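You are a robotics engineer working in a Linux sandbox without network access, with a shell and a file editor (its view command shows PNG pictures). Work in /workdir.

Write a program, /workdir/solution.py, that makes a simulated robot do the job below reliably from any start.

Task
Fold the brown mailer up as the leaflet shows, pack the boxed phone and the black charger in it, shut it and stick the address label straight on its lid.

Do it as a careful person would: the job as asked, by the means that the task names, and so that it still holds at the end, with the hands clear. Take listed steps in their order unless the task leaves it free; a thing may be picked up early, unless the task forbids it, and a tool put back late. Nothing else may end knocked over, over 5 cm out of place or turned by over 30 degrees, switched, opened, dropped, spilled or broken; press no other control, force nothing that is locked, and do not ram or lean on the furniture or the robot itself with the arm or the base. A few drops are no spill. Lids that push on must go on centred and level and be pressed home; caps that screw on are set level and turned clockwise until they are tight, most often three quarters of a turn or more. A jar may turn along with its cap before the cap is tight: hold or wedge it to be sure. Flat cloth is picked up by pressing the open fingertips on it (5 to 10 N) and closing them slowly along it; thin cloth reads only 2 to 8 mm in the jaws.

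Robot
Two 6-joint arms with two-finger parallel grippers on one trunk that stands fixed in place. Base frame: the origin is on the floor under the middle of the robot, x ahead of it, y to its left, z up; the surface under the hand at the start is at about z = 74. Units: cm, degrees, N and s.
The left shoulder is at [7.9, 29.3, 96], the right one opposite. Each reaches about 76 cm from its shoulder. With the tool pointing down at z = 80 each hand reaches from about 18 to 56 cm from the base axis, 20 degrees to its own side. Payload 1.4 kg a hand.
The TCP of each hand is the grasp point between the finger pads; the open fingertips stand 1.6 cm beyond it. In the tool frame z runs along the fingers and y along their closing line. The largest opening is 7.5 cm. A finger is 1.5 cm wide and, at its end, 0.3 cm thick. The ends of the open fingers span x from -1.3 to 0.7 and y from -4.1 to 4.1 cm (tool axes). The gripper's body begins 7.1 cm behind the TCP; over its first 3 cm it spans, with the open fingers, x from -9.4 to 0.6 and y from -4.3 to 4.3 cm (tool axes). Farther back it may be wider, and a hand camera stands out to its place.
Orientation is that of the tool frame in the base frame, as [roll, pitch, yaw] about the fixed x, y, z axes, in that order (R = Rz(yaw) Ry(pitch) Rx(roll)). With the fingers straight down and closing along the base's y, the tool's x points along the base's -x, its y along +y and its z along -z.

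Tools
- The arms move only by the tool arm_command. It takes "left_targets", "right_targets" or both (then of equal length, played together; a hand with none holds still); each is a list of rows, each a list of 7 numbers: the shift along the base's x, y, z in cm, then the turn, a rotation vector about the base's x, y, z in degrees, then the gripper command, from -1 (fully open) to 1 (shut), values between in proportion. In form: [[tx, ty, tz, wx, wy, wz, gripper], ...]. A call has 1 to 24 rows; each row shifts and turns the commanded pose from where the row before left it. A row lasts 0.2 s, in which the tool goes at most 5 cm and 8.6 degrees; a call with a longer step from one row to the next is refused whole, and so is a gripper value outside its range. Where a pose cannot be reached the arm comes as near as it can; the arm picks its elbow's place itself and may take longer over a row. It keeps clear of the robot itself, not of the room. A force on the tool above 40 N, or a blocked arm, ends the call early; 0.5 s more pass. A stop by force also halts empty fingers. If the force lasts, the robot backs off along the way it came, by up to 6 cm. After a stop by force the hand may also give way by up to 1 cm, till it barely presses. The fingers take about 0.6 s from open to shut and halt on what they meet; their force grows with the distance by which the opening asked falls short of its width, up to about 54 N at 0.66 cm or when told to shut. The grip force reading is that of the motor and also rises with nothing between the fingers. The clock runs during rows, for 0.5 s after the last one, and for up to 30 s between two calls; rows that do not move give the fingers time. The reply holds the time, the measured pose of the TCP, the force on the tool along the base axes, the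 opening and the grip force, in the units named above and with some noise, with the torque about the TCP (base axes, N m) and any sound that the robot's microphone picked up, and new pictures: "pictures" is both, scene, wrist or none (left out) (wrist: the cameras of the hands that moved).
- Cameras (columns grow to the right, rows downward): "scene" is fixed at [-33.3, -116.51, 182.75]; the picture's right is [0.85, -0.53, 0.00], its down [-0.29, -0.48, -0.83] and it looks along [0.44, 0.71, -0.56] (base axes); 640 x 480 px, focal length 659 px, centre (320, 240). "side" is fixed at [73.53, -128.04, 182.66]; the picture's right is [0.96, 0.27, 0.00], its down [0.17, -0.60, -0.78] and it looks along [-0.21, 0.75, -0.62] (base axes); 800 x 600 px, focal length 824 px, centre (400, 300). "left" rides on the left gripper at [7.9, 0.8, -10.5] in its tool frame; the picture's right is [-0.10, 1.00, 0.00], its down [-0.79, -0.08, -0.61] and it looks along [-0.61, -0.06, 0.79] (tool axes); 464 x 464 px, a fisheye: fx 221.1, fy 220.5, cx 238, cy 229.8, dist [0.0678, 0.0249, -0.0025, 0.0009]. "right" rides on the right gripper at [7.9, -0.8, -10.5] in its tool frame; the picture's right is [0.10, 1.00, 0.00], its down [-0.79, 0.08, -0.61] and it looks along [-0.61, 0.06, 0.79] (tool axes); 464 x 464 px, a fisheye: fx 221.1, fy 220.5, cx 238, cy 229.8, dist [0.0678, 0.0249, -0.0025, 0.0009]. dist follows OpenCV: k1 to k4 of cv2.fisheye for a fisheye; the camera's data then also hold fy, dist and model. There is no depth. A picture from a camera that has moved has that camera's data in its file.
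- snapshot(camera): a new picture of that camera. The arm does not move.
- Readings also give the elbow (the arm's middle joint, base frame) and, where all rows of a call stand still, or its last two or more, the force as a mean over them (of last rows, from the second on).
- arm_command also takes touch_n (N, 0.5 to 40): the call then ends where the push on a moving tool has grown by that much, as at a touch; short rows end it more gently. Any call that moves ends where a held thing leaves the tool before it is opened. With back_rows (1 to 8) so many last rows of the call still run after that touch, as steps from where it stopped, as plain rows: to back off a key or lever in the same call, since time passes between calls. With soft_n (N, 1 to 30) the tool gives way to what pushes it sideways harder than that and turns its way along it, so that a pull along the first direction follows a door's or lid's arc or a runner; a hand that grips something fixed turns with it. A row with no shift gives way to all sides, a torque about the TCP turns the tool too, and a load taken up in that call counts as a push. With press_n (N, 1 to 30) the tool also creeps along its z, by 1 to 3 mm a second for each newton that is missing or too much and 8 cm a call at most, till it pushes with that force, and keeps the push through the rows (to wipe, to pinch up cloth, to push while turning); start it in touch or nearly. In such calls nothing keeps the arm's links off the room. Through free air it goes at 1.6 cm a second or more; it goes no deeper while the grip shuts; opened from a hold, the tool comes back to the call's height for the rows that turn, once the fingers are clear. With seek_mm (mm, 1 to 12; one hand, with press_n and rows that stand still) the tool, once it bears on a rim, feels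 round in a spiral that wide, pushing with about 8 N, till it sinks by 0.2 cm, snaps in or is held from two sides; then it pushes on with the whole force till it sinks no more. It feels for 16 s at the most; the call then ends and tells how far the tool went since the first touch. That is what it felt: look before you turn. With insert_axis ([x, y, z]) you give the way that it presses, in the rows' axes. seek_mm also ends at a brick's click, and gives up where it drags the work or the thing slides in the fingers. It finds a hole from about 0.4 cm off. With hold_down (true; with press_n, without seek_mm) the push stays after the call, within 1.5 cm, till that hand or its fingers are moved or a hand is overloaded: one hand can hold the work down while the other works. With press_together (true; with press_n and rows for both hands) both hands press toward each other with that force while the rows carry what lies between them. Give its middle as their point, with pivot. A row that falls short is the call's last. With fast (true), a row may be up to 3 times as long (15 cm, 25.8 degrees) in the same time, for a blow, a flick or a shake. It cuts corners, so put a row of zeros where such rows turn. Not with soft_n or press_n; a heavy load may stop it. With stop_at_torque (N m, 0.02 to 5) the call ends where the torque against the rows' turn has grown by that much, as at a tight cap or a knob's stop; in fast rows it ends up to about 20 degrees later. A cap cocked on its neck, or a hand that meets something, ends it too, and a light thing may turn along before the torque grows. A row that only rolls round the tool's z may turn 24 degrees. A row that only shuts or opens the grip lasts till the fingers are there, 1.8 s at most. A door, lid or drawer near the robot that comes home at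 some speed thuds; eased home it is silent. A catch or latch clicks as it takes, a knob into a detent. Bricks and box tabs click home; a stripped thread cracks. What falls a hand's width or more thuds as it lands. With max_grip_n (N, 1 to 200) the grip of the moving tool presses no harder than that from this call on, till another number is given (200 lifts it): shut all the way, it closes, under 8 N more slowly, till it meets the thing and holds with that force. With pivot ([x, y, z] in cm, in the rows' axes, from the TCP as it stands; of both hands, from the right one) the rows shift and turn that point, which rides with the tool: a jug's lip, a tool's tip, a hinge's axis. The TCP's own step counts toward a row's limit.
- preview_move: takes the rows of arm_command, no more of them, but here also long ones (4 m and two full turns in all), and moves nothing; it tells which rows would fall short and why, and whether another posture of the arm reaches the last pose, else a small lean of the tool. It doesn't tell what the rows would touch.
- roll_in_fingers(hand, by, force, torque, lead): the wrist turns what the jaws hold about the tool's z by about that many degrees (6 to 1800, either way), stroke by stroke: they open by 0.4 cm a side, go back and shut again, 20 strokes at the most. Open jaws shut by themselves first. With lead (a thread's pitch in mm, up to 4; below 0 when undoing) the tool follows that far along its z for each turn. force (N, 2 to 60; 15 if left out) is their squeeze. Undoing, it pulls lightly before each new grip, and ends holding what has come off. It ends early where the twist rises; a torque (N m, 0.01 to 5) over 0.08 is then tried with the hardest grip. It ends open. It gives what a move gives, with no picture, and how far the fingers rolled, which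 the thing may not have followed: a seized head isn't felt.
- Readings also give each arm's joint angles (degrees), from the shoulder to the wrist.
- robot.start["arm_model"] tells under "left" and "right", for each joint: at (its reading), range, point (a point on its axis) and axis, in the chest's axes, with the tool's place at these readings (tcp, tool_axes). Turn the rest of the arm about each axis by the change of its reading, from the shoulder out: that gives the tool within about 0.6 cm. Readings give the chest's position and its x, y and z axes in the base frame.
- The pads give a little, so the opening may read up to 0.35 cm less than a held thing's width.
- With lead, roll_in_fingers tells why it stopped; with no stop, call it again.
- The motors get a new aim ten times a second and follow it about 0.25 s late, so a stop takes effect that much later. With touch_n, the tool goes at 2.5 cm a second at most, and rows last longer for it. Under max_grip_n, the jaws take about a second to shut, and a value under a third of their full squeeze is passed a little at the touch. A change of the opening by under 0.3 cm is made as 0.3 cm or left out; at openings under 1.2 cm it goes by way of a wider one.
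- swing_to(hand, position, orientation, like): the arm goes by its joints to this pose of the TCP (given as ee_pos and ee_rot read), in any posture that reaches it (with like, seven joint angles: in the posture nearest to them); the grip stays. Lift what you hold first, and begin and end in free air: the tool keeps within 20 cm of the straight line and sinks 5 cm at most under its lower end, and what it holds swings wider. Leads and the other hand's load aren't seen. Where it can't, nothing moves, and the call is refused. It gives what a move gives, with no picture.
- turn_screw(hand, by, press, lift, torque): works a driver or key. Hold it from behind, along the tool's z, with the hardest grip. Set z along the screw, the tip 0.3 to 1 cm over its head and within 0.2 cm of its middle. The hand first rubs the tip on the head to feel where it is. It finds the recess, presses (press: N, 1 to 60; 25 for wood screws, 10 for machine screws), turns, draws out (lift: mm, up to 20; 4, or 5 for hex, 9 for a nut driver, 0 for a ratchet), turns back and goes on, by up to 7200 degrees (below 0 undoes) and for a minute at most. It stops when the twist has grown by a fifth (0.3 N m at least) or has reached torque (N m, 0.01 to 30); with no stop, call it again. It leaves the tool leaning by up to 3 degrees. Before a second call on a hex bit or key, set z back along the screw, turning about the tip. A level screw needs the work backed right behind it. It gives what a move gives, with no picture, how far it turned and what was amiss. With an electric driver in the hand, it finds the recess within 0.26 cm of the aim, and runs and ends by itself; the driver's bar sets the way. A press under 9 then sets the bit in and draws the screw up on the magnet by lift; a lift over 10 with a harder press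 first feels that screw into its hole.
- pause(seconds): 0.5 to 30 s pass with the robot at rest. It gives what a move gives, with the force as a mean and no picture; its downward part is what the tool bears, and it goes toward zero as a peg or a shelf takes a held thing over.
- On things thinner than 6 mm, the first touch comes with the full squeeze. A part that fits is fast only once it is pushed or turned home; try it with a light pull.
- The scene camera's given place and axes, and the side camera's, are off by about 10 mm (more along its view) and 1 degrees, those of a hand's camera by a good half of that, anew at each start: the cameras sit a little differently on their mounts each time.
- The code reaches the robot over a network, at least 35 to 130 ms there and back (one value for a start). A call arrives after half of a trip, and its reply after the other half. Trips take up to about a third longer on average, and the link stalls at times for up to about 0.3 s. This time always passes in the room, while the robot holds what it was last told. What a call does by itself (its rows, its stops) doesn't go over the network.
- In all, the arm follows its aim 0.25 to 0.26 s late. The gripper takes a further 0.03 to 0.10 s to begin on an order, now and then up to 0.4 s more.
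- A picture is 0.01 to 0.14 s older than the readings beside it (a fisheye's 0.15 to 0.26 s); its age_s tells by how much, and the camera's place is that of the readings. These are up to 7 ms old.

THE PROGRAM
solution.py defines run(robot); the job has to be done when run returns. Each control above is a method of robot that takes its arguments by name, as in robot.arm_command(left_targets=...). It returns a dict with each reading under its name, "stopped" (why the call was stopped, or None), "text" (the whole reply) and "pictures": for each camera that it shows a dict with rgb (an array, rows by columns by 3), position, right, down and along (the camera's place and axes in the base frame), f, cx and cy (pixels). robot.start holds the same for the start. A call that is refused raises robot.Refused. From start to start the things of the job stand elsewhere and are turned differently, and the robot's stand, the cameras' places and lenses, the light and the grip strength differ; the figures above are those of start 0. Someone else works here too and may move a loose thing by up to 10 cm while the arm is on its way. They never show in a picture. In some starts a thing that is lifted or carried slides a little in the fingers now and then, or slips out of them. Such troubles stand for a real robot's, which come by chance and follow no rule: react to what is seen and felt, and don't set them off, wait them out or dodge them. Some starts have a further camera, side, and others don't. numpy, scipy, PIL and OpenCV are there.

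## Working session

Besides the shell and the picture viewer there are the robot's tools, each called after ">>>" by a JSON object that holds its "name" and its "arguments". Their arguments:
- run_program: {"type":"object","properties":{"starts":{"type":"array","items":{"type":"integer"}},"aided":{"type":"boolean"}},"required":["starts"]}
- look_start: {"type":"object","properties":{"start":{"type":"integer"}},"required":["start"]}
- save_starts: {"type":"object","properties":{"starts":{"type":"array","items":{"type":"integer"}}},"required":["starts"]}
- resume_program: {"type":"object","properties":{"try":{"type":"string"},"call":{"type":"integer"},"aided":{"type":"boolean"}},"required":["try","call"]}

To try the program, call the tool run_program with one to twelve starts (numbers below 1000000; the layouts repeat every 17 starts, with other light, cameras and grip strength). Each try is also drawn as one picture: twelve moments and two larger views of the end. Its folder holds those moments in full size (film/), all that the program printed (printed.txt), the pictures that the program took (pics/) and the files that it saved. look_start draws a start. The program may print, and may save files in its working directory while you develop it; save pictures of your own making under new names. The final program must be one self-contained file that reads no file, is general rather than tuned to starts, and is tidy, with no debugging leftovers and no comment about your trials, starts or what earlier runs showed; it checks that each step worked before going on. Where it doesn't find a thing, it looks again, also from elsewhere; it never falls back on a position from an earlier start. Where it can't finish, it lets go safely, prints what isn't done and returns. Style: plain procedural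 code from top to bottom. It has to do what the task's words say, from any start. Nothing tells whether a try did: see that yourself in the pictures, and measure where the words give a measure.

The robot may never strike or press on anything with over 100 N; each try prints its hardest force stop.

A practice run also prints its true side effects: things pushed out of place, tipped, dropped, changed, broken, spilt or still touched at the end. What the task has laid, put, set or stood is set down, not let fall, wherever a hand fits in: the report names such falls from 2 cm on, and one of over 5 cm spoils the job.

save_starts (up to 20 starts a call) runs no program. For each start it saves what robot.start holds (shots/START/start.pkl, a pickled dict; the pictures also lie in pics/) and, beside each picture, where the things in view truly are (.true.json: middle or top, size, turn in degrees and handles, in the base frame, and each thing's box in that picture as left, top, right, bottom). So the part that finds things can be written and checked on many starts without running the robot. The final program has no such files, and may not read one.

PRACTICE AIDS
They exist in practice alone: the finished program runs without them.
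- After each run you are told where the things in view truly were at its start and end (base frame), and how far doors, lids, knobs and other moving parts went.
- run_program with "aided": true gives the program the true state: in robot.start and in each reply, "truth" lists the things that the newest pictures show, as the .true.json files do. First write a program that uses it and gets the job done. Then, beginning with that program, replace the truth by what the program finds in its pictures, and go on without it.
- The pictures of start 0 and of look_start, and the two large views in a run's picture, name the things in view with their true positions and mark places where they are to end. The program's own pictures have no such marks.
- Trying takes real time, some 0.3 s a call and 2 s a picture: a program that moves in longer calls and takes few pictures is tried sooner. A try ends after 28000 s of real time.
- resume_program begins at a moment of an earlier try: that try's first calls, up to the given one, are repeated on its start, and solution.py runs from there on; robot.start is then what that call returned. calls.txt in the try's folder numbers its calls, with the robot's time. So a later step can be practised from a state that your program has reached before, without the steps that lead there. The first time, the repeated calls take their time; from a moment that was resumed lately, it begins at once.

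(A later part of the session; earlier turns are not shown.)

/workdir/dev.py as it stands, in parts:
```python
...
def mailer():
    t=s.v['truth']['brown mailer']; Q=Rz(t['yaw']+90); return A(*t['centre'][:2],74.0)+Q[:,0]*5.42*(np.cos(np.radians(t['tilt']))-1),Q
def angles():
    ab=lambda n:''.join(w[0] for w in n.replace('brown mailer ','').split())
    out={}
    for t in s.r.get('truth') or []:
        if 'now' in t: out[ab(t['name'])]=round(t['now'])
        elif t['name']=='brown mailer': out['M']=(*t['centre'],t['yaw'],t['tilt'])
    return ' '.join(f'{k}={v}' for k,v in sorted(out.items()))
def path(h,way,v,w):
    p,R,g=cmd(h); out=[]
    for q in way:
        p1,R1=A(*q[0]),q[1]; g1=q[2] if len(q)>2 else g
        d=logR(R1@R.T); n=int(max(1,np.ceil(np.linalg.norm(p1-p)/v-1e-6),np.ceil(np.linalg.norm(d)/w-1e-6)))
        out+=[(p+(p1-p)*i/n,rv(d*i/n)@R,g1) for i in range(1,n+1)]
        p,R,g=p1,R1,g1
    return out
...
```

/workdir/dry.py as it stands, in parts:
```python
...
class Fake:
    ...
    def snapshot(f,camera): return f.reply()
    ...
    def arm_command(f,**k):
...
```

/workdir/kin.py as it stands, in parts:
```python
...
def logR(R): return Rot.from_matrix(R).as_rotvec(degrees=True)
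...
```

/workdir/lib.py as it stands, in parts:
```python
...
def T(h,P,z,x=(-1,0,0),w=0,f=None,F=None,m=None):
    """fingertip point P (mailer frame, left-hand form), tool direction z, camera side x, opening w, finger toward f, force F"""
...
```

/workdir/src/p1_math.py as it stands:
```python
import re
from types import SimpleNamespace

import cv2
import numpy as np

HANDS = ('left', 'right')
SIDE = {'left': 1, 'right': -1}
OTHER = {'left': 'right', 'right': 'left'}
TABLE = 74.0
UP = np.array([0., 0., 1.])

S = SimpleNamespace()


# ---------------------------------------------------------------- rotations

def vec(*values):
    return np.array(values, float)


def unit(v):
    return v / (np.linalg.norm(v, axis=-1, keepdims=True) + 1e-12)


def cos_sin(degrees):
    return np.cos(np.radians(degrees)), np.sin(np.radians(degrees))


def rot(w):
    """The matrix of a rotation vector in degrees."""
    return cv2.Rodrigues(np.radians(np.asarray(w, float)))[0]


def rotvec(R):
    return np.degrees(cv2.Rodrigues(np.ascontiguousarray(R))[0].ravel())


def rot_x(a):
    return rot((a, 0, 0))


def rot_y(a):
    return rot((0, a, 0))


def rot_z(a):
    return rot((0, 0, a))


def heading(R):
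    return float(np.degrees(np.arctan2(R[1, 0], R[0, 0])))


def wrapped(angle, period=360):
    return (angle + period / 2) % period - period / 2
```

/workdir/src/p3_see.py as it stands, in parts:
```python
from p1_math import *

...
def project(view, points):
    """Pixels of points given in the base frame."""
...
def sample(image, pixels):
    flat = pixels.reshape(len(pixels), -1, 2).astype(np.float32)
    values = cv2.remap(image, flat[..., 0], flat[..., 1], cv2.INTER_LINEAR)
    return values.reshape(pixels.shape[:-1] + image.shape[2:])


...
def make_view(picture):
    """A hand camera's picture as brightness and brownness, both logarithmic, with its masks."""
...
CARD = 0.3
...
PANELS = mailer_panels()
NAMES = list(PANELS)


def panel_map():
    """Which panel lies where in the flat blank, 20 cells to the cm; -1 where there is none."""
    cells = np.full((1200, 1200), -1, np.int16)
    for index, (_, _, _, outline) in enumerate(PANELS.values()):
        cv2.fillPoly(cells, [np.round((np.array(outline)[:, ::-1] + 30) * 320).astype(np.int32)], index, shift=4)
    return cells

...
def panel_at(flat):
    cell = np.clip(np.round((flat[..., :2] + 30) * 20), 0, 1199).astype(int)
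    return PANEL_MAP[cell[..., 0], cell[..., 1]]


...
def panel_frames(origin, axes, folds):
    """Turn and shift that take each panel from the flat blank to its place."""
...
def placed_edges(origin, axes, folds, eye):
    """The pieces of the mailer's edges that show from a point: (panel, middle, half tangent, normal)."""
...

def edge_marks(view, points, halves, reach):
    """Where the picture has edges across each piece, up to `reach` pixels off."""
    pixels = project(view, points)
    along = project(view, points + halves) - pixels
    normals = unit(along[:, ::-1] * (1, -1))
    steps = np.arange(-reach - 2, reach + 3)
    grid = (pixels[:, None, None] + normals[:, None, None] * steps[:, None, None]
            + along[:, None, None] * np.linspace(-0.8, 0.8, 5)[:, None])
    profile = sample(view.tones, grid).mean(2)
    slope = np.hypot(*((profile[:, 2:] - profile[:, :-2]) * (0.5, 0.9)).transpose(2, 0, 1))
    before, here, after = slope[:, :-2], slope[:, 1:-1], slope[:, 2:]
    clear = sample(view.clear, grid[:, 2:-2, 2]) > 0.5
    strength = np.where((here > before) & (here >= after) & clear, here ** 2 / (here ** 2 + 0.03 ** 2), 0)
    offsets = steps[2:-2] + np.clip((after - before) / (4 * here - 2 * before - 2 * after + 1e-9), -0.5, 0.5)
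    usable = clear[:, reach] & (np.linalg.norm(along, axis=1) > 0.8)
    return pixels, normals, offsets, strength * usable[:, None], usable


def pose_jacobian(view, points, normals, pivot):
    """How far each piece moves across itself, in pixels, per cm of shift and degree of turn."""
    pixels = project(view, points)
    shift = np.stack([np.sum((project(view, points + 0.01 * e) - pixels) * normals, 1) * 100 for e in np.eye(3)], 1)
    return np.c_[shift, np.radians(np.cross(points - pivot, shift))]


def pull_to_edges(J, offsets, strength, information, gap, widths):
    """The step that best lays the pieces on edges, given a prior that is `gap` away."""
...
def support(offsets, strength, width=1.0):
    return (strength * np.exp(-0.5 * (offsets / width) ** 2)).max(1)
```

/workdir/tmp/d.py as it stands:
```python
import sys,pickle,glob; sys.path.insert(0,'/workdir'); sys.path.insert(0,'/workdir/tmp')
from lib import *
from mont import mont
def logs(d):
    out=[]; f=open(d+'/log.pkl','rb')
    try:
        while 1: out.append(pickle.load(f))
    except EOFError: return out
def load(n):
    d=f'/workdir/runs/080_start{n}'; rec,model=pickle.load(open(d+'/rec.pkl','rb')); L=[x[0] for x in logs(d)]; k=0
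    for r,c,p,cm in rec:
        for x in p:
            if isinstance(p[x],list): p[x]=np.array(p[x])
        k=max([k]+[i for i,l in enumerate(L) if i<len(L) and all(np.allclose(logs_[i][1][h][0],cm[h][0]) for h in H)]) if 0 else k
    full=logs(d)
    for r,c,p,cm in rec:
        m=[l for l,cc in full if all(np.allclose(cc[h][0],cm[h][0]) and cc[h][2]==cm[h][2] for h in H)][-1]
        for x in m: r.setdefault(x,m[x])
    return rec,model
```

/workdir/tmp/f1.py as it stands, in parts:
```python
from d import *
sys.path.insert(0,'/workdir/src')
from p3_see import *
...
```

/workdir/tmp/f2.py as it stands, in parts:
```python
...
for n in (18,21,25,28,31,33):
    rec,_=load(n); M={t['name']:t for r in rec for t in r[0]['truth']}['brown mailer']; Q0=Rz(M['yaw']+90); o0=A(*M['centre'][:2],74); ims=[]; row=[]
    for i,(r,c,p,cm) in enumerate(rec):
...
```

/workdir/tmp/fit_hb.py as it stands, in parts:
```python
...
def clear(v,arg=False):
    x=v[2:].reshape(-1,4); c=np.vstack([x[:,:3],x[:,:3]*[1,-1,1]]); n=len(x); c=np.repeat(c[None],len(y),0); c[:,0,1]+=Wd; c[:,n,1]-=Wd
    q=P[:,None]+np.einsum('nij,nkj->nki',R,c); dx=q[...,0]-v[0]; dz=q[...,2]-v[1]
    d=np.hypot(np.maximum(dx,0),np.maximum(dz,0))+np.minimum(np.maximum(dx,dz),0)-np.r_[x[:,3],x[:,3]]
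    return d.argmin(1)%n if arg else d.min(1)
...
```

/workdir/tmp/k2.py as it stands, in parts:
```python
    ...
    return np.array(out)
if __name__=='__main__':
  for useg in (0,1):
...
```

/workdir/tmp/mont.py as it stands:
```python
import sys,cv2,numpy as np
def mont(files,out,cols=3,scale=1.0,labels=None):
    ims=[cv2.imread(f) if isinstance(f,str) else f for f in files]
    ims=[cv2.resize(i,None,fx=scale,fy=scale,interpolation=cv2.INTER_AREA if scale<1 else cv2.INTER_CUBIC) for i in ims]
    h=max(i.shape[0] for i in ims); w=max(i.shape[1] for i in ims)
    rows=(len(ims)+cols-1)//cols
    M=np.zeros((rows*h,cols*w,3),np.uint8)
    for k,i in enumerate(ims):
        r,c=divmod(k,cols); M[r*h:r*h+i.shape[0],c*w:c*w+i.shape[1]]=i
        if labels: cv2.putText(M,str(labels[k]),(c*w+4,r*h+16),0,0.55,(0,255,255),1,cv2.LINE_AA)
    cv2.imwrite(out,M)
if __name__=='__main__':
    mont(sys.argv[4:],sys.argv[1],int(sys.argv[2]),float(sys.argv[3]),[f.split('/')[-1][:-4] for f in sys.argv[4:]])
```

```bash
cd /workdir; cat > tmp/k7.py <<'E'
from d import *
_,model=load(18); np.set_printoptions(precision=2)
def data(d,model):
    out=[]
    for r,cm in logs(d):
        for h in H:
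            if h+'_mean force' not in r or h+'_joint angles' not in r: continue
            arm=Arm(model[h]); q=np.array(r[h+'_joint angles'])[[0,1,3,4,5,6]]; J=arm.jac(q); p=A(*r[h+'_ee_pos']); R=eul(r[h+'_ee_rot'])
            p0,R0=arm.fk(q)[:2]; qc,e=arm.ik(cm[h][0]+p0-p,R0@R.T@cm[h][1],q)
            tau=(J[:3].T@A(*r[h+'_mean force']))/100+J[3:].T@A(*r[h+'_torque'])
            out.append(np.r_[qc-q,tau,p-cm[h][0],logR(R@cm[h][1].T),p0-p])
    return np.array(out)
for n in (18,21,25,28,31,33):
    _,m=load(n); D=data(f'runs/080_start{n}',m); print(n,'dq sd',D[:,:6].std(0),'mean',D[:,:6].mean(0),'lag mean',D[:,12:15].mean(0),'sd',D[:,12:18].std(0),'fk',np.abs(D[:,18:]).max(0))
    print('    K',[round(float(np.polyfit(np.radians(D[:,j]),-D[:,6+j],1)[0])) for j in range(6)])
m=pickle.load(open('shots/0/start.pkl','rb'))['arm_model']
D=np.vstack([data(d,m) for d in glob.glob('runs/07[3-9]_start0') if os.path.exists(d+'/log.pkl')]); print(len(D))
for j in range(6):
    c=np.polyfit(np.radians(D[:,j]),-D[:,6+j],1); print(j,c,np.std(-D[:,6+j]-np.polyval(c,np.radians(D[:,j]))),np.abs(D[:,j]).max())
print(m['left'])
E
python tmp/k7.py
```

```text
18 dq sd [0.34 0.42 0.36 0.34 0.27 0.31] mean [ 0.02  0.07 -0.01 -0.13 -0.    0.05] lag mean [-0.05 -0.15  0.  ] sd [0.16 0.17 0.22 0.26 0.4  0.36] fk [0.05 0.05 0.05]
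    K [4, -10, 69, -15, 8, -1]
21 dq sd [0.19 0.4  0.36 0.21 0.33 0.33] mean [-0.05  0.19  0.01 -0.18  0.11  0.01] lag mean [-0.05  0.01  0.08] sd [0.18 0.12 0.21 0.28 0.42 0.33] fk [0.06 0.05 0.05]
    K [1, -4, 66, -28, 1, 1]
25 dq sd [0.36 0.44 0.45 0.42 0.26 0.32] mean [ 0.    0.1  -0.05 -0.06 -0.05  0.06] lag mean [-0.04 -0.16  0.01] sd [0.17 0.17 0.24 0.27 0.36 0.27] fk [0.05 0.05 0.05]
    K [4, -9, 62, -2, 7, -2]
28 dq sd [0.22 0.41 0.31 0.24 0.24 0.28] mean [-0.08  0.07  0.01 -0.15 -0.    0.01] lag mean [-0.04 -0.03  0.02] sd [0.15 0.16 0.23 0.26 0.45 0.33] fk [0.05 0.04 0.05]
    K [13, 1, 58, -16, 6, 1]
31 dq sd [0.19 0.44 0.34 0.31 0.34 0.32] mean [-0.    0.17 -0.08 -0.17  0.05 -0.03] lag mean [-0.09  0.01  0.02] sd [0.2  0.14 0.2  0.32 0.41 0.26] fk [0.04 0.06 0.08]
    K [15, -7, 61, 2, 3, 1]
33 dq sd [0.12 0.51 0.47 0.39 0.24 0.24] mean [-0.01  0.25 -0.34 -0.01 -0.06  0.09] lag mean [-0.15 -0.04 -0.05] sd [0.2  0.08 0.21 0.29 0.48 0.31] fk [0.05 0.05 0.05]
    K [22, -6, 52, -9, 4, -1]Traceback (most recent call last):
  File "/workdir/tmp/k7.py", line 17, in <module>
    D=np.vstack([data(d,m) for d in glob.glob('runs/07[3-9]_start0') if os.path.exists(d+'/log.pkl')]); print(len(D))
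    return _nx.concatenate(arrs, 0, dtype=dtype, casting=casting)
           ~~~~~~~~~~~~~~~^^^^^^^^^^^^^^^^^^^^^^^^^^^^^^^^^^^^^^^
ValueError: all the input array dimensions except for the concatenation axis must match exactly, but along dimension 1, the array at index 0 has size 0 and the array at index 1 has size 21
```

```bash
cd /workdir; sed -i 's/^for n in (18,21,25,28,31,33):/for n in ():/; s/D=np.vstack(\[data(d,m) for/D=np.vstack([data(d,m).reshape(-1,21) for/' tmp/k7.py; python tmp/k7.py
```

```text
34
0 [-3.87 -0.05] 0.2134766966498002 0.5474603435257563
1 [67.26 -0.14] 0.6104911273566017 4.063028518695425
2 [80.62 -0.25] 0.33681839633948213 2.030887329065493
3 [-0.32 -0.11] 0.2144697698118568 2.0486893914933013
4 [10.05  0.01] 0.11811516810728147 2.722482476486128
5 [3.95 0.01] 0.06727242988535095 1.0738661524512096
{'at': [21.18, 20.72, 0.0, 85.51, 73.82, 89.59, 21.13], 'range': [[-148.0, 173.0], [-88.0, 118.0], [0.0, 0.0], [2.0, 175.0], [-88.0, 88.0], [2.0, 178.0], [-118.0, 118.0]], 'point': [[6.0, 30.0, -4.09], [7.86, 29.28, 0.0], [7.86, 29.28, 0.0], [16.57, 25.9, 24.69], [40.07, 16.8, 23.61], [43.75, 15.37, 16.21], [40.05, 16.78, 12.68]], 'axis': [[0.0, 0.0, -1.0], [0.3613, 0.9325, 0.0], [0.0, 0.0, 0.0], [0.3613, 0.9325, 0.0], [0.3613, 0.9325, 0.0], [0.9325, -0.3613, -0.0008], [0.0033, 0.0063, 1.0]], 'slides': [False, False, False, False, False, False, False], 'tcp': [35.61, 16.7, -0.41], 'tool_axes': [[-1.0, 0.001, 0.0033], [0.0009, 1.0, -0.0063], [-0.0033, -0.0063, -1.0]]}
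```

```bash
cd /workdir
cat runs/*/printed.txt | grep -E "^(STOP|ODD)" | cut -c1-260 | sed 's/[0-9.]\+/N/g' | sort | uniq -c | sort -rn | head -20; python - <<'E'
import sys; sys.path.insert(0,'tmp')
from d import *
for d in sorted(glob.glob('runs/07*')):
    if os.path.exists(d+'/log.pkl'):
        for r,c in logs(d):
            if r.get('stopped') or any('reach' in k for k in r): print(d,{k:v for k,v in r.items() if 'ee_pos' in k or 'stop' in k or 'reach' in k},c['left'][0])
st=pickle.load(open('shots/0/start.pkl','rb')); print(st.keys()); print(st['text'][:1500])
for n in range(17):
    st=pickle.load(open(f'shots/{n}/start.pkl','rb')); print(n,st['left_ee_pos'],np.round(st['left_ee_rot']),st['right_ee_pos'],np.round(st['right_ee_rot']))
E
```

```text
      6 ODD the left forearm leant o  n something, up to N N
      6 ODD stops so far N, the hardest at N N
      5 STOP stopped in row N (left hand): the arm was blocked (forearm on something outside); the commanded pose is now the measured one
      5 ODD hardest press of base, t N N runk or arm so far
      4 ODD left hand out of reach,  row N (row N: the arm would meet the robot's body; short by N cm and N degrees)
      3 ODD {'right hand out of reach, approached as far as the arm can': 'row N (row N: the arm would meet the other arm; short by N cm and N degrees)', "right joints allow a turn about the tool's z of": [N, -N]}
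      3 ODD {"right joints allow a turn about the tool's z of": [N, -N]}
      3 ODD the right forearm leant  
      2 STOP stopped in row N (right hand): the held thing left the tool; the commanded pose is now the measured one
      2 STOP stopped in row N (right hand): the force on the tool passed its limit at N N (the readings are from after the stop); the commanded pose is now the measured one
      2 ODD {"left joints allow a turn about the tool's z of": [N, -N]}
      2 ODD right hand out of reach, row N (row N: the arm would meet the other arm; short by N cm and N degrees)
      2 ODD left hand out of reach,  row N (row N: the arm would meet the robot's body; short by N cm and N degrees) approached as far as the arm can
      1 STOP stopped in row N (left hand): the held thing left the tool; the commanded pose is now the measured one
      1 STOP stopped in row N (left hand): the force on the tool passed its limit at N N (the readings are from after the stop); the commanded pose is now the measured one
      1 STOP stopped in row N (left hand): the arm was blocked; the commanded pose is now the measured one
      1 ODD {'right hand out of reach, approached as far as the arm can': 'row N (row N: the arm would meet the other arm; short by N cm and N degrees)', "left joints allow a turn about the tool's z of": [N, -N], "right joints allow a turn about the tool's z 
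      1 ODD {'right hand out of reach, approached as far as the arm can': "row N (row N: the arm would meet the robot's body; short by N cm and N degrees)", "right joints allow a turn about the tool's z of": [N, N]}
      1 ODD {"left joints allow a turn about the tool's z of": [N, -N], "right joints allow a turn about the tool's z of": [N, -N]}
      1 ODD right hand out of reach, row N (row N: the arm would meet the other arm; short by N cm and N degrees)  approached as far as the arm can
runs/078_start0 {'stopped': None, 'left_ee_pos': [29.63, 8.14, 82.29], 'left hand out of reach, approached as far as the arm can': "row 2 (row 2: the arm would meet the robot's body; short by 0.4 cm and 0.0 degrees)", 'right_ee_pos': [39.41, 4.74, 82.31]} [29.28  8.36 82.39]
dict_keys(['stopped', 'text', 'time', 'left_ee_pos', 'left_ee_rot', 'left_contact_force', 'left_torque', 'left_gripper_width', 'left_grip_force', 'left_joint angles', 'left_elbow', 'right_ee_pos', 'right_ee_rot', 'right_contact_force', 'right_torque', 'right_gripper_width', 'right_grip_force', 'right_joint angles', 'right_elbow', 'chest position', 'chest axes', 'pictures', 'arm_model'])
time: 0.0
left_ee_pos: [35.61, 16.72, 95.59]
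left_ee_rot: [-179.6, -0.2, -180.0]
left_contact_force: [-0.1, 0.2, -0.5]
left_torque: [0.02, -0.04, 0.01]
left_gripper_width: 7.49
left_grip_force: 0.0
left_joint angles: [21.2, 20.7, 0.0, 85.5, 73.8, 89.6, 21.1]
left_elbow: [16.61, 25.91, 120.71]
right_ee_pos: [30.61, -12.96, 95.59]
right_ee_rot: [179.6, -0.1, -179.7]
right_contact_force: [0.1, -0.1, -0.2]
right_torque: [0.0, -0.02, 0.02]
right_gripper_width: 7.49
right_grip_force: 0.1
right_joint angles: [30.2, 14.1, 0.0, 94.2, 71.6, 89.6, 30.0]
right_elbow: [13.31, -25.7, 121.61]
chest position: [-0.02, 0.02, 96.02]
chest axes: [[1.0, 0.0004, 0.0], [-0.0004, 1.0, 0.0], [0.0, 0.0, 1.0]]
0 [35.61, 16.72, 95.59] [-180.   -0. -180.] [30.61, -12.96, 95.59] [ 180.   -0. -180.]
1 [26.72, 5.53, 95.85] [-179.    0.  180.] [24.68, -48.2, 98.14] [-179.   -0.  180.]
2 [32.4, 7.63, 95.67] [-179.    0.  180.] [36.78, -21.41, 95.55] [ 180.   -0. -180.]
3 [31.2, 11.56, 95.65] [-180.    0.  180.] [32.65, -21.79, 95.6] [180.  -1. 180.]
4 [36.54, 23.03, 95.66] [-179.    0. -180.] [31.29, -11.47, 95.66] [ 179.    0. -180.]
5 [25.24, 10.02, 101.0] [-180.   -0.  180.] [25.4, -47.5, 97.7] [-180.    0.  180.]
6 [26.94, 5.18, 95.62] [-180.    0.  180.] [32.42, -22.48, 95.58] [180.   0. 180.]
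7 [29.36, 16.06, 99.21] [180.   0. 180.] [26.96, -4.84, 95.66] [180.   1. 180.]
8 [27.94, 43.74, 98.81] [ 179.    0. -180.] [28.69, -17.05, 98.6] [180.   0. 180.]
9 [30.23, 14.14, 101.88] [-180.   -0. -180.] [30.39, -13.56, 95.59] [ 180.    0. -180.]
10 [27.28, -0.99, 95.69] [-180.    0.  180.] [29.12, -26.53, 101.32] [ 180.    0. -180.]
11 [29.85, 14.76, 101.72] [-180.   -0.  180.] [28.04, -44.04, 95.43] [-180.   -0.  180.]
12 [28.77, 17.09, 100.33] [180.   0. 180.] [26.67, -5.86, 95.61] [ 180.    0. -180.]
13 [27.37, 0.85, 95.67] [-180.    0.  180.] [31.45, -23.88, 99.41] [180.   0. 180.]
14 [30.55, 24.91, 100.29] [-180.    0. -180.] [27.01, -3.41, 95.66] [ 179.   -0. -180.]
15 [31.57, 11.22, 95.62] [ 180.    0. -180.] [35.23, -17.33, 95.6] [ 180.   -0. -180.]
16 [27.57, 44.65, 95.81] [ 179.    0. -180.] [34.44, -19.17, 95.59] [ 180.    0. -180.]
```

```bash
cd /workdir; cat >> src/p1_math.py <<'E'


def tool_axes(along, camera_side):
    """The tool's frame from the way its fingers point and the side its camera is on."""
    z = unit(vec(*along))
    x = unit(vec(*camera_side) - z * (z @ camera_side))
    return np.array([x, np.cross(z, x), z]).T


class Trouble(Exception):
    """A step did not go as planned."""
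E
cat > src/p2_arm.py <<'E'
from p1_math import *


# ---------------------------------------------------------------- the arms

JOINTS = [0, 1, 3, 4, 5, 6]
STIFFNESS = vec(72, 70, 80, 12, 10.5, 10.5)  # N m per radian
TIP = 1.6
OPEN = 7.5


def set_up(robot):
    start = robot.start
    S.robot, S.reading = robot, start
    S.arm, S.error, S.command = {}, {}, {}
    for hand in HANDS:
        model, chest = start['arm_model'][hand], vec(*start['chest position'])
        u, _, vt = np.linalg.svd(np.array(model['tool_axes']).T)
        S.arm[hand] = SimpleNamespace(
            zero=np.array(model['at'])[JOINTS], limits=np.array(model['range'])[JOINTS].T,
            points=np.array(model['point'])[JOINTS] + chest, axes=unit(np.array(model['axis'])[JOINTS]),
            tcp=chest + model['tcp'], R=u @ vt)
        S.error[hand] = np.zeros(15)  # joint offsets, shift of the shoulder, shift and turn of the camera
        S.command[hand] = (*read_pose(hand), read_opening(hand))


def read_pose(hand):
    roll, pitch, yaw = S.reading[hand + '_ee_rot']
    return vec(*S.reading[hand + '_ee_pos']), rot_z(yaw) @ rot_y(pitch) @ rot_x(roll)


def read_joints(hand):
    return np.array(S.reading[hand + '_joint angles'], float)[JOINTS]


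def read_opening(hand):
    return float(np.clip(S.reading[hand + '_gripper_width'], 0, OPEN))


def forward(hand, q):
    """TCP, tool frame, joint places and joint axes at these joint angles."""
    arm = S.arm[hand]
    R, t, points, axes = np.eye(3), np.zeros(3), [], []
    for point, axis, angle in zip(arm.points, arm.axes, q - arm.zero):
        points.append(R @ point + t)
        axes.append(R @ axis)
        R = R @ rot(axis * angle)
        t = points[-1] - R @ point
    return R @ arm.tcp + t, R @ arm.R, np.array(points), np.array(axes)


def inverse(hand, p, R):
    """The joint readings at which the tool truly has this pose, and by how much they miss it."""
    arm, offset, p = S.arm[hand], S.error[hand][:6], p - S.error[hand][6:9]
    q = arm.zero.copy()
    for _ in range(40):
        now, axes_now, points, axes = forward(hand, q + offset)
        miss = np.r_[p - now, 15 * np.radians(rotvec(R @ axes_now.T))]
        if np.linalg.norm(miss) < 0.01:
            break
        J = np.r_[np.cross(axes, now - points).T, 15 * axes.T]
        step = np.degrees(np.linalg.solve(J.T @ J + 0.3 * np.eye(6), J.T @ miss))
        q = np.clip(q + step * min(1, 25 / abs(step).max()), *arm.limits)
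    return q, np.linalg.norm(miss)


def corrected(hand, q, p, R, error):
    """Where the tool truly is when it is read at (p, R)."""
    read, true = forward(hand, q), forward(hand, q + error[:6])
    return p + true[0] - read[0] + error[6:9], true[1] @ read[1].T @ R


def true_pose(hand):
    return corrected(hand, read_joints(hand), *read_pose(hand), S.error[hand])


def goal(hand, point, R, opening=0., finger=0., force=None):
    """The command that puts a fingertip (finger = 1 or -1 along the tool's y, 0 for between the two)
    on a point. The soft joints are wound up beyond it so that the tip pushes with `force`."""
    lever = R @ vec(0, finger * opening / 2, TIP)
    q, miss = inverse(hand, point - lever, R)
    if miss > 0.5:
        raise Trouble(f'the {hand} hand cannot reach {np.round(point)}')
    if force is not None:
        _, _, points, axes = forward(hand, q + S.error[hand][:6])
        torque = np.cross(axes, point - points) @ force / 100
        q = np.clip(q + np.degrees(torque / STIFFNESS), *S.arm[hand].limits)
    return *forward(hand, q)[:2], opening


def shifted(command, shift, opening=None):
    return command[0] + shift, command[1], command[2] if opening is None else opening


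def rows_between(start, end, speed, turn):
    """Commands at most `speed` cm and `turn` degrees apart that lead from one command to another."""
    shift, twist = end[0] - start[0], rotvec(end[1] @ start[1].T)
    count = max(1, int(np.ceil(max(np.linalg.norm(shift) / speed, np.linalg.norm(twist) / turn))))
    return [(start[0] + shift * k, rot(twist * k) @ start[1], end[2]) for k in np.arange(1, count + 1) / count]


def move(ways, speed=3., turn=8., rest=0, **options):
    """Leads each hand through its list of commands; `rest` rows at the end stand still."""
    rows = {hand: [] for hand in ways}
    for hand, way in ways.items():
        for start, end in zip([S.command[hand]] + way, way):
            rows[hand] += rows_between(start, end, speed, turn)
    count = max(map(len, rows.values())) + rest
    rows = {hand: way + way[-1:] * (count - len(way)) for hand, way in rows.items()}
    for first in range(0, count, 24):
        targets = {}
        for hand, way in rows.items():
            part = way[first:first + 24]
            targets[hand + '_targets'] = [
                [*map(float, b[0] - a[0]), *map(float, rotvec(b[1] @ a[1].T)), float(1 - 2 * b[2] / OPEN)]
                for a, b in zip([S.command[hand]] + part, part)]
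            S.command[hand] = part[-1]
        S.reading = S.robot.arm_command(**targets, **options)
        S.heard += S.reading.get('heard') or ''
        short = [f'{key}: {text}' for key, text in S.reading.items() if 'out of reach' in key]
        stopped = S.reading['stopped']
        if short or stopped:
            for hand in ways:
                S.command[hand] = (*read_pose(hand), S.command[hand][2])
            if short or 'left the tool' not in stopped:
                raise Trouble(stopped or short[0])
            done = min(first + int(re.search(r'row (\d+)', stopped)[1]), count - 1)
            return move({hand: way[done:] for hand, way in rows.items()}, speed + 0.01, turn + 0.01, **options)


def go(hand, *way, **options):
    move({hand: list(way)}, **options)


def grip(hand, opening, **options):
    go(hand, shifted(S.command[hand], 0, opening), rest=3, **options)
E
python - <<'E'
s=open('/workdir/src/p3_see.py').read()
s=s.replace('from p1_math import *','from p2_arm import *')
s+='''

def fit_mailer(views, mailer, pose_slack, camera_slack, fold_slack=None, reach=14):
    """Lays the mailer's edges on those in the pictures. The slacks say how far its pose, each
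    camera's pose and the named folds may be off. Returns the mailer and the adjusted views."""
    fold_slack = fold_slack or {}
    free = 6 + len(fold_slack)
    information = np.diag(np.r_[pose_slack, list(fold_slack.values()), np.tile(camera_slack, len(views))] ** -2.)
    views = [SimpleNamespace(**vars(view)) for view in views]
    origin, axes, folds = mailer.origin, mailer.axes, dict(mailer.folds)
    total = np.zeros(len(information))
    for width, last in ((reach / 2.2, reach / 6), (reach / 5, 1.1), (1.3, 0.8), (0.8, 0.8)):
        R, t = panel_frames(origin, axes, folds)
        blocks = []
        for k, view in enumerate(views):
            panel, points, halves, _ = placed_edges(origin, axes, folds, view.position)
            normals, offsets, strength, weight = edge_marks(view, points, halves, int(2.2 * width + 1.5))
            J = np.zeros((len(points), len(total)))
            J[:, :6] = pose_jacobian(view, points, normals, origin)
            J[:, free + 6 * k:free + 6 * k + 6] = -pose_jacobian(view, points, normals, view.position)
            for column, name in enumerate(fold_slack, 6):
                index, (out_u, out_v), crease = NAMES.index(name), *PANELS[name][1:3]
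                hinge, axis = t[index] + R[index] @ vec(out_u, out_v, 0) * crease, R[index] @ vec(out_v, -out_u, 0)
                J[:, column] = np.radians(np.sum(np.cross(axis, points - hinge) * J[:, :3], 1)) * CARRIED[name][panel]
            blocks.append((J, offsets, strength, weight))
        J, offsets, strength, weight = map(np.concatenate, zip(*blocks))
        step, firmness = pull_to_edges(J, offsets, strength, information, -total, np.geomspace(width, last, 6))
        total += step
        origin, axes = origin + step[:3], rot(step[3:6]) @ axes
        for name, change in zip(fold_slack, step[6:]):
            folds[name] = folds.get(name, 0) + change
        for view, change in zip(views, step[free:].reshape(-1, 6)):
            view.position, view.axes = view.position + change[:3], rot(change[3:]) @ view.axes
    backing = support(offsets, strength)
    return SimpleNamespace(
        origin=origin, axes=axes, folds=folds, firmness=firmness, score=weight @ (backing - CHANCE),
        match=weight @ backing / (weight.sum() + 1e-9), seen=weight.sum()), views
'''
s=s.replace('''    usable = clear[:, reach] & (np.linalg.norm(along, axis=1) > 0.8)
    return pixels, normals, offsets, strength * usable[:, None], usable''','''    weight = clear[:, reach] * np.clip(np.linalg.norm(along, axis=1) / 2 - 0.2, 0, 1)
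    return normals, offsets, strength * weight[:, None] ** 0.5, weight''')
s=s.replace('''NAMES = list(PANELS)
''','''NAMES = list(PANELS)


def hangs_on(name, ancestor):
    return name is not None and (name == ancestor or hangs_on(PANELS[name][0], ancestor))


CARRIED = {ancestor: np.array([hangs_on(name, ancestor) for name in NAMES]) for ancestor in NAMES}
''')
s=s.replace('''def edge_marks(''','''CHANCE = 0.35  # an edge backed less than this counts against a guess


def edge_marks(''')
open('/workdir/src/p3_see.py','w').write(s)
E
cat > src/p4_calib.py <<'E'
from p3_see import *


# ---------------------------------------------------------------- calibration
# The readings miss the true pose by degrees. The fingers, seen by their own camera, give the camera's
# mount; the flat blank, seen from several postures, gives the offsets of the joints.

ERROR_SLACK = vec(1, 1.3, 1.3, 3.5, 1.4, 3, 0.7, 0.2, 0.2, 0.6, 0.6, 0.6, 0.5, 0.5, 0.5)
VIEW_SLACK = vec(0.15, 0.15, 0.15, 0.3, 0.3, 0.3)
FINGER_Z = vec(0.6, 0, -0.6, -1.2, -2.1, -2.8, -3.5, -4.2, -4.9)
FINGER_THICK = vec(0.23, 0.33, 0.44, 0.55, 0.83, 1.12, 1.41, 1.71, 1.99)


def camera_pose(view, error):
    p, R = corrected(view.hand, view.joints, *view.tool, error)
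    return p + R @ (view.mount[0] + error[9:12]), R @ rot(error[12:]) @ view.mount[1]


def photograph(hand):
    view = make_view(S.robot.snapshot(camera=hand)['pictures'][hand])
    p, R = view.tool = read_pose(hand)
    view.hand, view.joints, view.opening = hand, read_joints(hand), read_opening(hand)
    view.mount = R.T @ (view.position - p), R.T @ view.axes
    view.position, view.axes = camera_pose(view, S.error[hand])
    return view


def finger_marks(view, mount, reach):
    """Edges near the fingers' outline, in a picture whose camera is `mount` off its given place."""
    view = SimpleNamespace(**{**vars(view), 'clear': np.ones_like(view.clear),
                              'position': view.mount[0] + mount[:3], 'axes': rot(mount[3:]) @ view.mount[1]})
    pieces = []
    for sign in (1, -1):
        for z, thick, slope in zip(FINGER_Z, FINGER_THICK, np.gradient(FINGER_THICK, FINGER_Z)):
            pieces.append(((0.78, sign * (view.opening / 2 + thick), z), (0, sign * slope / 4, 0.25), (0, sign, 0)))
        pieces.append(((0.78, sign * (view.opening / 2 + 0.07), 1.1), (0, 0.15, 0), (0, 0, 1)))
    points, halves, outward = (np.array(column, float) for column in zip(*pieces))
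    normals, offsets, strength, _ = edge_marks(view, points, halves, reach)
    pixels = project(view, points)
    light = sample(view.tones, pixels[:, None] + normals[:, None] * np.arange(-reach - 2, reach + 3)[:, None])[..., 0]
    outward = np.sign(np.sum((project(view, points + 0.1 * outward) - pixels) * normals, 1))
    brightening = (light[:, 4:] - light[:, :-4]) * outward[:, None]
    return -pose_jacobian(view, points, normals, view.position), offsets, strength * np.clip(2 * brightening - 0.3, 0, 1)


def fit_mount(views):
    """The camera's true place on the hand, from pictures of the open and the shut fingers."""
    mount, information = np.zeros(6), np.diag(ERROR_SLACK[9:] ** -2.)
    for reach, width, last in ((32, 14, 4), (12, 5, 2), (6, 2, 0.8), (3, 0.8, 0.5)):
        J, offsets, strength = map(np.concatenate, zip(*[finger_marks(view, mount, reach) for view in views]))
        step, firmness = pull_to_edges(J, offsets, strength, information, -mount, np.geomspace(width, last, 8))
        mount += step
    spread = np.linalg.inv(firmness) + np.diag(vec(0.05, 0.05, 0.05, 0.2, 0.2, 0.2) ** 2)
    if support(offsets, strength).mean() < 0.5:
        mount, spread = np.zeros(6), np.diag(ERROR_SLACK[9:] ** 2)
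    return mount, np.linalg.inv(np.linalg.cholesky(spread))


def flat_mailer(x, y, yaw):
    return SimpleNamespace(origin=vec(x, y, TABLE), axes=rot_z(yaw), folds={})


def table_grid(height, cell):
    """Points over the bench; rows run along x and columns along y."""
    xs, ys = np.arange(0, 95, cell), np.arange(-75, 75, cell)
    return np.stack(np.broadcast_arrays(xs[:, None], ys[None], TABLE + height), -1)


def blank_guesses(view, count=5):
    """Places where the table shows a patch of the blank's shape that is less brown than the wood."""
    grid = table_grid(CARD, 1.)
    pixels = project(view, grid)
    brown = sample(view.tones, pixels)[..., 1]
    usable = (sample(view.clear, pixels) > 0.9) & (brown > -0.33)
    evidence = np.where(usable, np.clip(-0.1 - brown, -0.1, 0.1), 0).astype(np.float32)
    foreign = ((sample(view.clear, pixels) > 0.9) & ~usable).astype(np.float32)
    cells = np.stack(np.mgrid[-32:33, -32:33], -1)
    guesses = []
    for yaw in range(-180, 180, 6):
        inside = (panel_at(cells @ rot_z(yaw)[:2, :2]) >= 0).astype(np.float32)
        rim = inside - cv2.GaussianBlur(inside, (0, 0), 2.5)
        score = cv2.filter2D(evidence, -1, rim) - 0.02 * cv2.filter2D(foreign, -1, inside)
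        best = np.unravel_index(score.argmax(), score.shape)
        guesses.append((score[best], *grid[best][:2], yaw))
    return [flat_mailer(*guess[1:]) for guess in sorted(guesses, reverse=True)[:count]]


def sight_blank(view, guesses):
    """Records where the camera stood as seen from the blank; False if the blank does not show."""
    still, loose = np.full(6, 1e-3), vec(2, 2, 2, 5, 5, 5)
    fit, (camera,) = max((fit_mailer([view], guess, still, loose, reach=22) for guess in guesses),
                         key=lambda result: result[0].score)
    fit, (camera,) = fit_mailer([camera], fit, still, loose, reach=6)
    if fit.match < 0.52 or fit.seen < 60:
        return False
    own = np.kron(np.eye(2), camera.axes)
    spread = own.T @ np.linalg.inv(fit.firmness)[6:, 6:] @ own + np.diag(VIEW_SLACK ** 2) / 2
    S.sightings.append(SimpleNamespace(
        hand=view.hand, joints=view.joints, tool=view.tool, mount=view.mount, place=len(S.places) - 1,
        position=fit.axes.T @ (camera.position - fit.origin), axes=fit.axes.T @ camera.axes,
        weight=np.linalg.inv(np.linalg.cholesky(spread))))
    if S.places[-1] is None:
        S.places[-1] = vec(*fit.origin[:2], heading(fit.axes))
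    return True


def solve_calibration():
    """Fits the arms' errors and the blank's places to all sightings so far."""
    def misfit(sighting, values):
        position, axes = camera_pose(sighting, values[:15])
        blank = flat_mailer(*values[15:])
        seen = blank.axes @ sighting.axes
        return sighting.weight @ np.r_[(position - blank.origin - blank.axes @ sighting.position) @ seen,
                                       rotvec(seen.T @ axes)]

    x = np.concatenate([S.error[hand] for hand in HANDS] + S.places)
    prior, aim = np.eye(len(x)) * 1e-3, x.copy()
    for k, hand in enumerate(HANDS):
        mount, weight = S.mount[hand]
        own = slice(15 * k, 15 * k + 15)
        prior[own, own] = np.diag(np.r_[ERROR_SLACK[:9] ** -2., np.zeros(6)])
        prior[own, own][9:, 9:] = weight.T @ weight
        aim[own] = np.r_[np.zeros(9), mount]
    for round_ in range(5):
        firmness, pull = prior.copy(), prior @ (aim - x)
        for sighting in S.sightings:
            index = np.r_[15 * HANDS.index(sighting.hand) + np.arange(15), 30 + 3 * sighting.place + np.arange(3)]
            miss = misfit(sighting, x[index])
            J = np.stack([misfit(sighting, x[index] + 0.01 * e) - miss for e in np.eye(18)], 1) * 100
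            trust = 1 / (1 + miss @ miss / 25) if round_ > 1 else 1
            firmness[np.ix_(index, index)] += trust * J.T @ J
            pull[index] -= trust * J.T @ miss
        x = x + np.linalg.solve(firmness, pull)
    S.error = {'left': x[:15], 'right': x[15:30]}
    S.places = list(x[30:].reshape(-1, 3))
    S.mailer = flat_mailer(*S.places[-1])
E
cat > tmp/c1.py <<'E'
import sys,time; sys.path.insert(0,'/workdir/tmp'); sys.path.insert(0,'/workdir/src')
import d as DD
from p4_calib import *
np.set_printoptions(precision=2,suppress=True,linewidth=200)
def replay(n):
    rec,model=DD.load(n); set_up(SimpleNamespace(start={**rec[0][0],'arm_model':model})); views=[]
    for r,c,p,cm in rec:
        if c=='scene': views.append(None); continue
        S.reading=r; S.robot.snapshot=lambda camera:{'pictures':{c:p}}; views.append(photograph(c)); views[-1].rgb=p['rgb']
    T={t['name']:t for r in rec for t in r[0]['truth']}
    S.mount={h:fit_mount([views[k],views[k+2]]) for k,h in enumerate(HANDS)}; S.sightings=[]; S.places=[None]
    return views,T
if __name__=='__main__':
  for n in (18,21,25,28,31,33):
    t0=time.time(); views,T=replay(n); M=T['brown mailer']; true=vec(*M['centre'][:2],M['yaw']+90); print(n,true,S.mount['left'][0],S.mount['right'][0]); out=[]
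    for i,v in enumerate(views[2:],2):
        if v is None: continue
        v.position,v.axes=camera_pose(v,S.error[v.hand])
        ok=sight_blank(v,blank_guesses(v) if i<6 else [S.mailer]); 
        if ok: solve_calibration()
        out.append(f'{int(ok)}')
        if i in(3,5,9,18,24): out.append(str(S.places[0]-true))
    print('  ',*out,round(time.time()-t0,1)); print('  ',S.error['left'][:9],S.error['right'][:9])
E
python tmp/c1.py
```

```text
18 [ 42.8  -1.6 -23. ] [-0.34 -0.11  0.24  0.22  0.48 -0.24] [-0.21  0.58 -0.51 -0.13  0.03 -0.11]
   1 1 [-0.29  0.28  2.24] 0 0 [-0.29  0.28  2.24] 1 1 1 [-0.59  0.37  1.06] 1 1 1 1 1 1 1 1 1 [-0.66  0.49  0.97] 1 1 1 1 1 1 [-0.76  0.41  0.86] 7.0
   [-1.44  0.16  0.76  5.44 -0.6   1.89  1.24  0.05 -0.12] [ 1.17 -0.5   0.65 -3.13  0.92 -0.49 -1.24 -0.05  0.  ]
21 [ 25.9   9.7 -20. ] [ 0.53  0.66 -0.25 -0.28  0.47 -0.22] [-0.05 -0.38  0.23  0.1   0.17  0.54]
   1 1 [-0.32 -0.27  1.31] 0 1 [-0.34 -0.08  0.18] 1 0 1 [-0.48  0.08  0.31] 1 1 1 1 1 1 1 0 1 [-0.88  0.12  0.7 ] 1 1 1 1 1 1 [-1.04  0.02  0.64] 6.5
   [-0.61 -0.47  1.03  2.88 -0.52 -0.64  0.39 -0.1  -0.16] [ 0.27 -0.7   1.13  0.25  0.39 -3.56 -0.39  0.1  -0.12]
25 [ 47.   -0.7 -24. ] [ 0.32  0.19 -0.44  0.07  0.26 -0.02] [ 0.04  0.28 -0.41  0.01  0.4  -0.  ]
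   1 1 [ 1.06 -0.42 -1.67] 0 0 [ 1.06 -0.42 -1.67] 1 1 1 [ 1.22 -0.41 -0.77] 1 1 1 1 1 1 1 1 1 [ 0.98 -0.55 -0.81] 1 1 1 1 1 1 [ 0.68 -0.75 -1.07] 6.6
   [ 0.62 -0.03 -0.84 -2.82 -0.37  1.73 -0.58  0.1   0.01] [-0.56 -0.53  0.99 -0.57  1.26  0.27  0.58 -0.1  -0.08]
28 [ 45.9   8.8 -17. ] [-0.34 -0.16  0.47 -0.03  0.18  0.28] [-1.04 -0.43  0.3   0.41 -0.06  0.29]
   1 1 [ 0.79 -0.46 -2.85] 0 1 [ 0.61 -0.5  -2.1 ] 1 1 1 [ 0.23 -0.66 -0.91] 1 1 1 1 1 1 1 1 1 [ 0.09 -0.72 -0.67] 1 1 1 1 1 1 [ 0.06 -0.76 -0.64] 7.2
   [-0.11 -0.27  0.41 -2.93 -2.47  2.7  -0.79  0.19  0.15] [-1.67  0.01  1.07  2.32 -2.   -5.42  0.79 -0.19 -0.12]
31 [43.2 16.4 24. ] [-0.85  0.19  0.91 -0.35 -0.04 -0.05] [ 0.32  0.56 -0.77 -0.37  0.56  0.41]
   1 1 [ 0.53 -0.17 -0.56] 0 1 [ 0.57 -0.28 -1.04] 1 1 1 [ 0.18 -0.06 -0.36] 1 1 1 1 1 1 1 1 1 [-0.2  -0.01 -0.13] 1 1 1 1 1 1 [-0.22 -0.05 -0.13] 7.6
   [ 0.54 -0.23  0.15 -0.1   1.36 -0.61 -0.19 -0.08 -0.08] [ 0.13 -0.21  0.33  1.21  1.21 -0.99  0.19  0.08 -0.02]
33 [ 44.3   3.3 -32. ] [-0.38  0.26  0.27 -0.26  0.07  0.25] [-0.58  0.03  0.92 -0.19  0.13  0.51]
   1 1 [ 1.24 -0.12 -0.92] 0 0 [ 1.24 -0.12 -0.92] 1 1 1 [ 1.45 -0.2  -1.27] 1 1 1 1 1 1 1 1 1 [ 1.14 -0.36 -1.26] 1 1 1 1 1 1 [ 0.82 -0.56 -1.53] 7.3
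   [ 0.43 -0.28 -0.03 -4.97 -0.88 -1.22 -0.81 -0.05  0.07] [-1.33 -0.58  1.48  0.31  0.72  4.11  0.81  0.05 -0.07]
```

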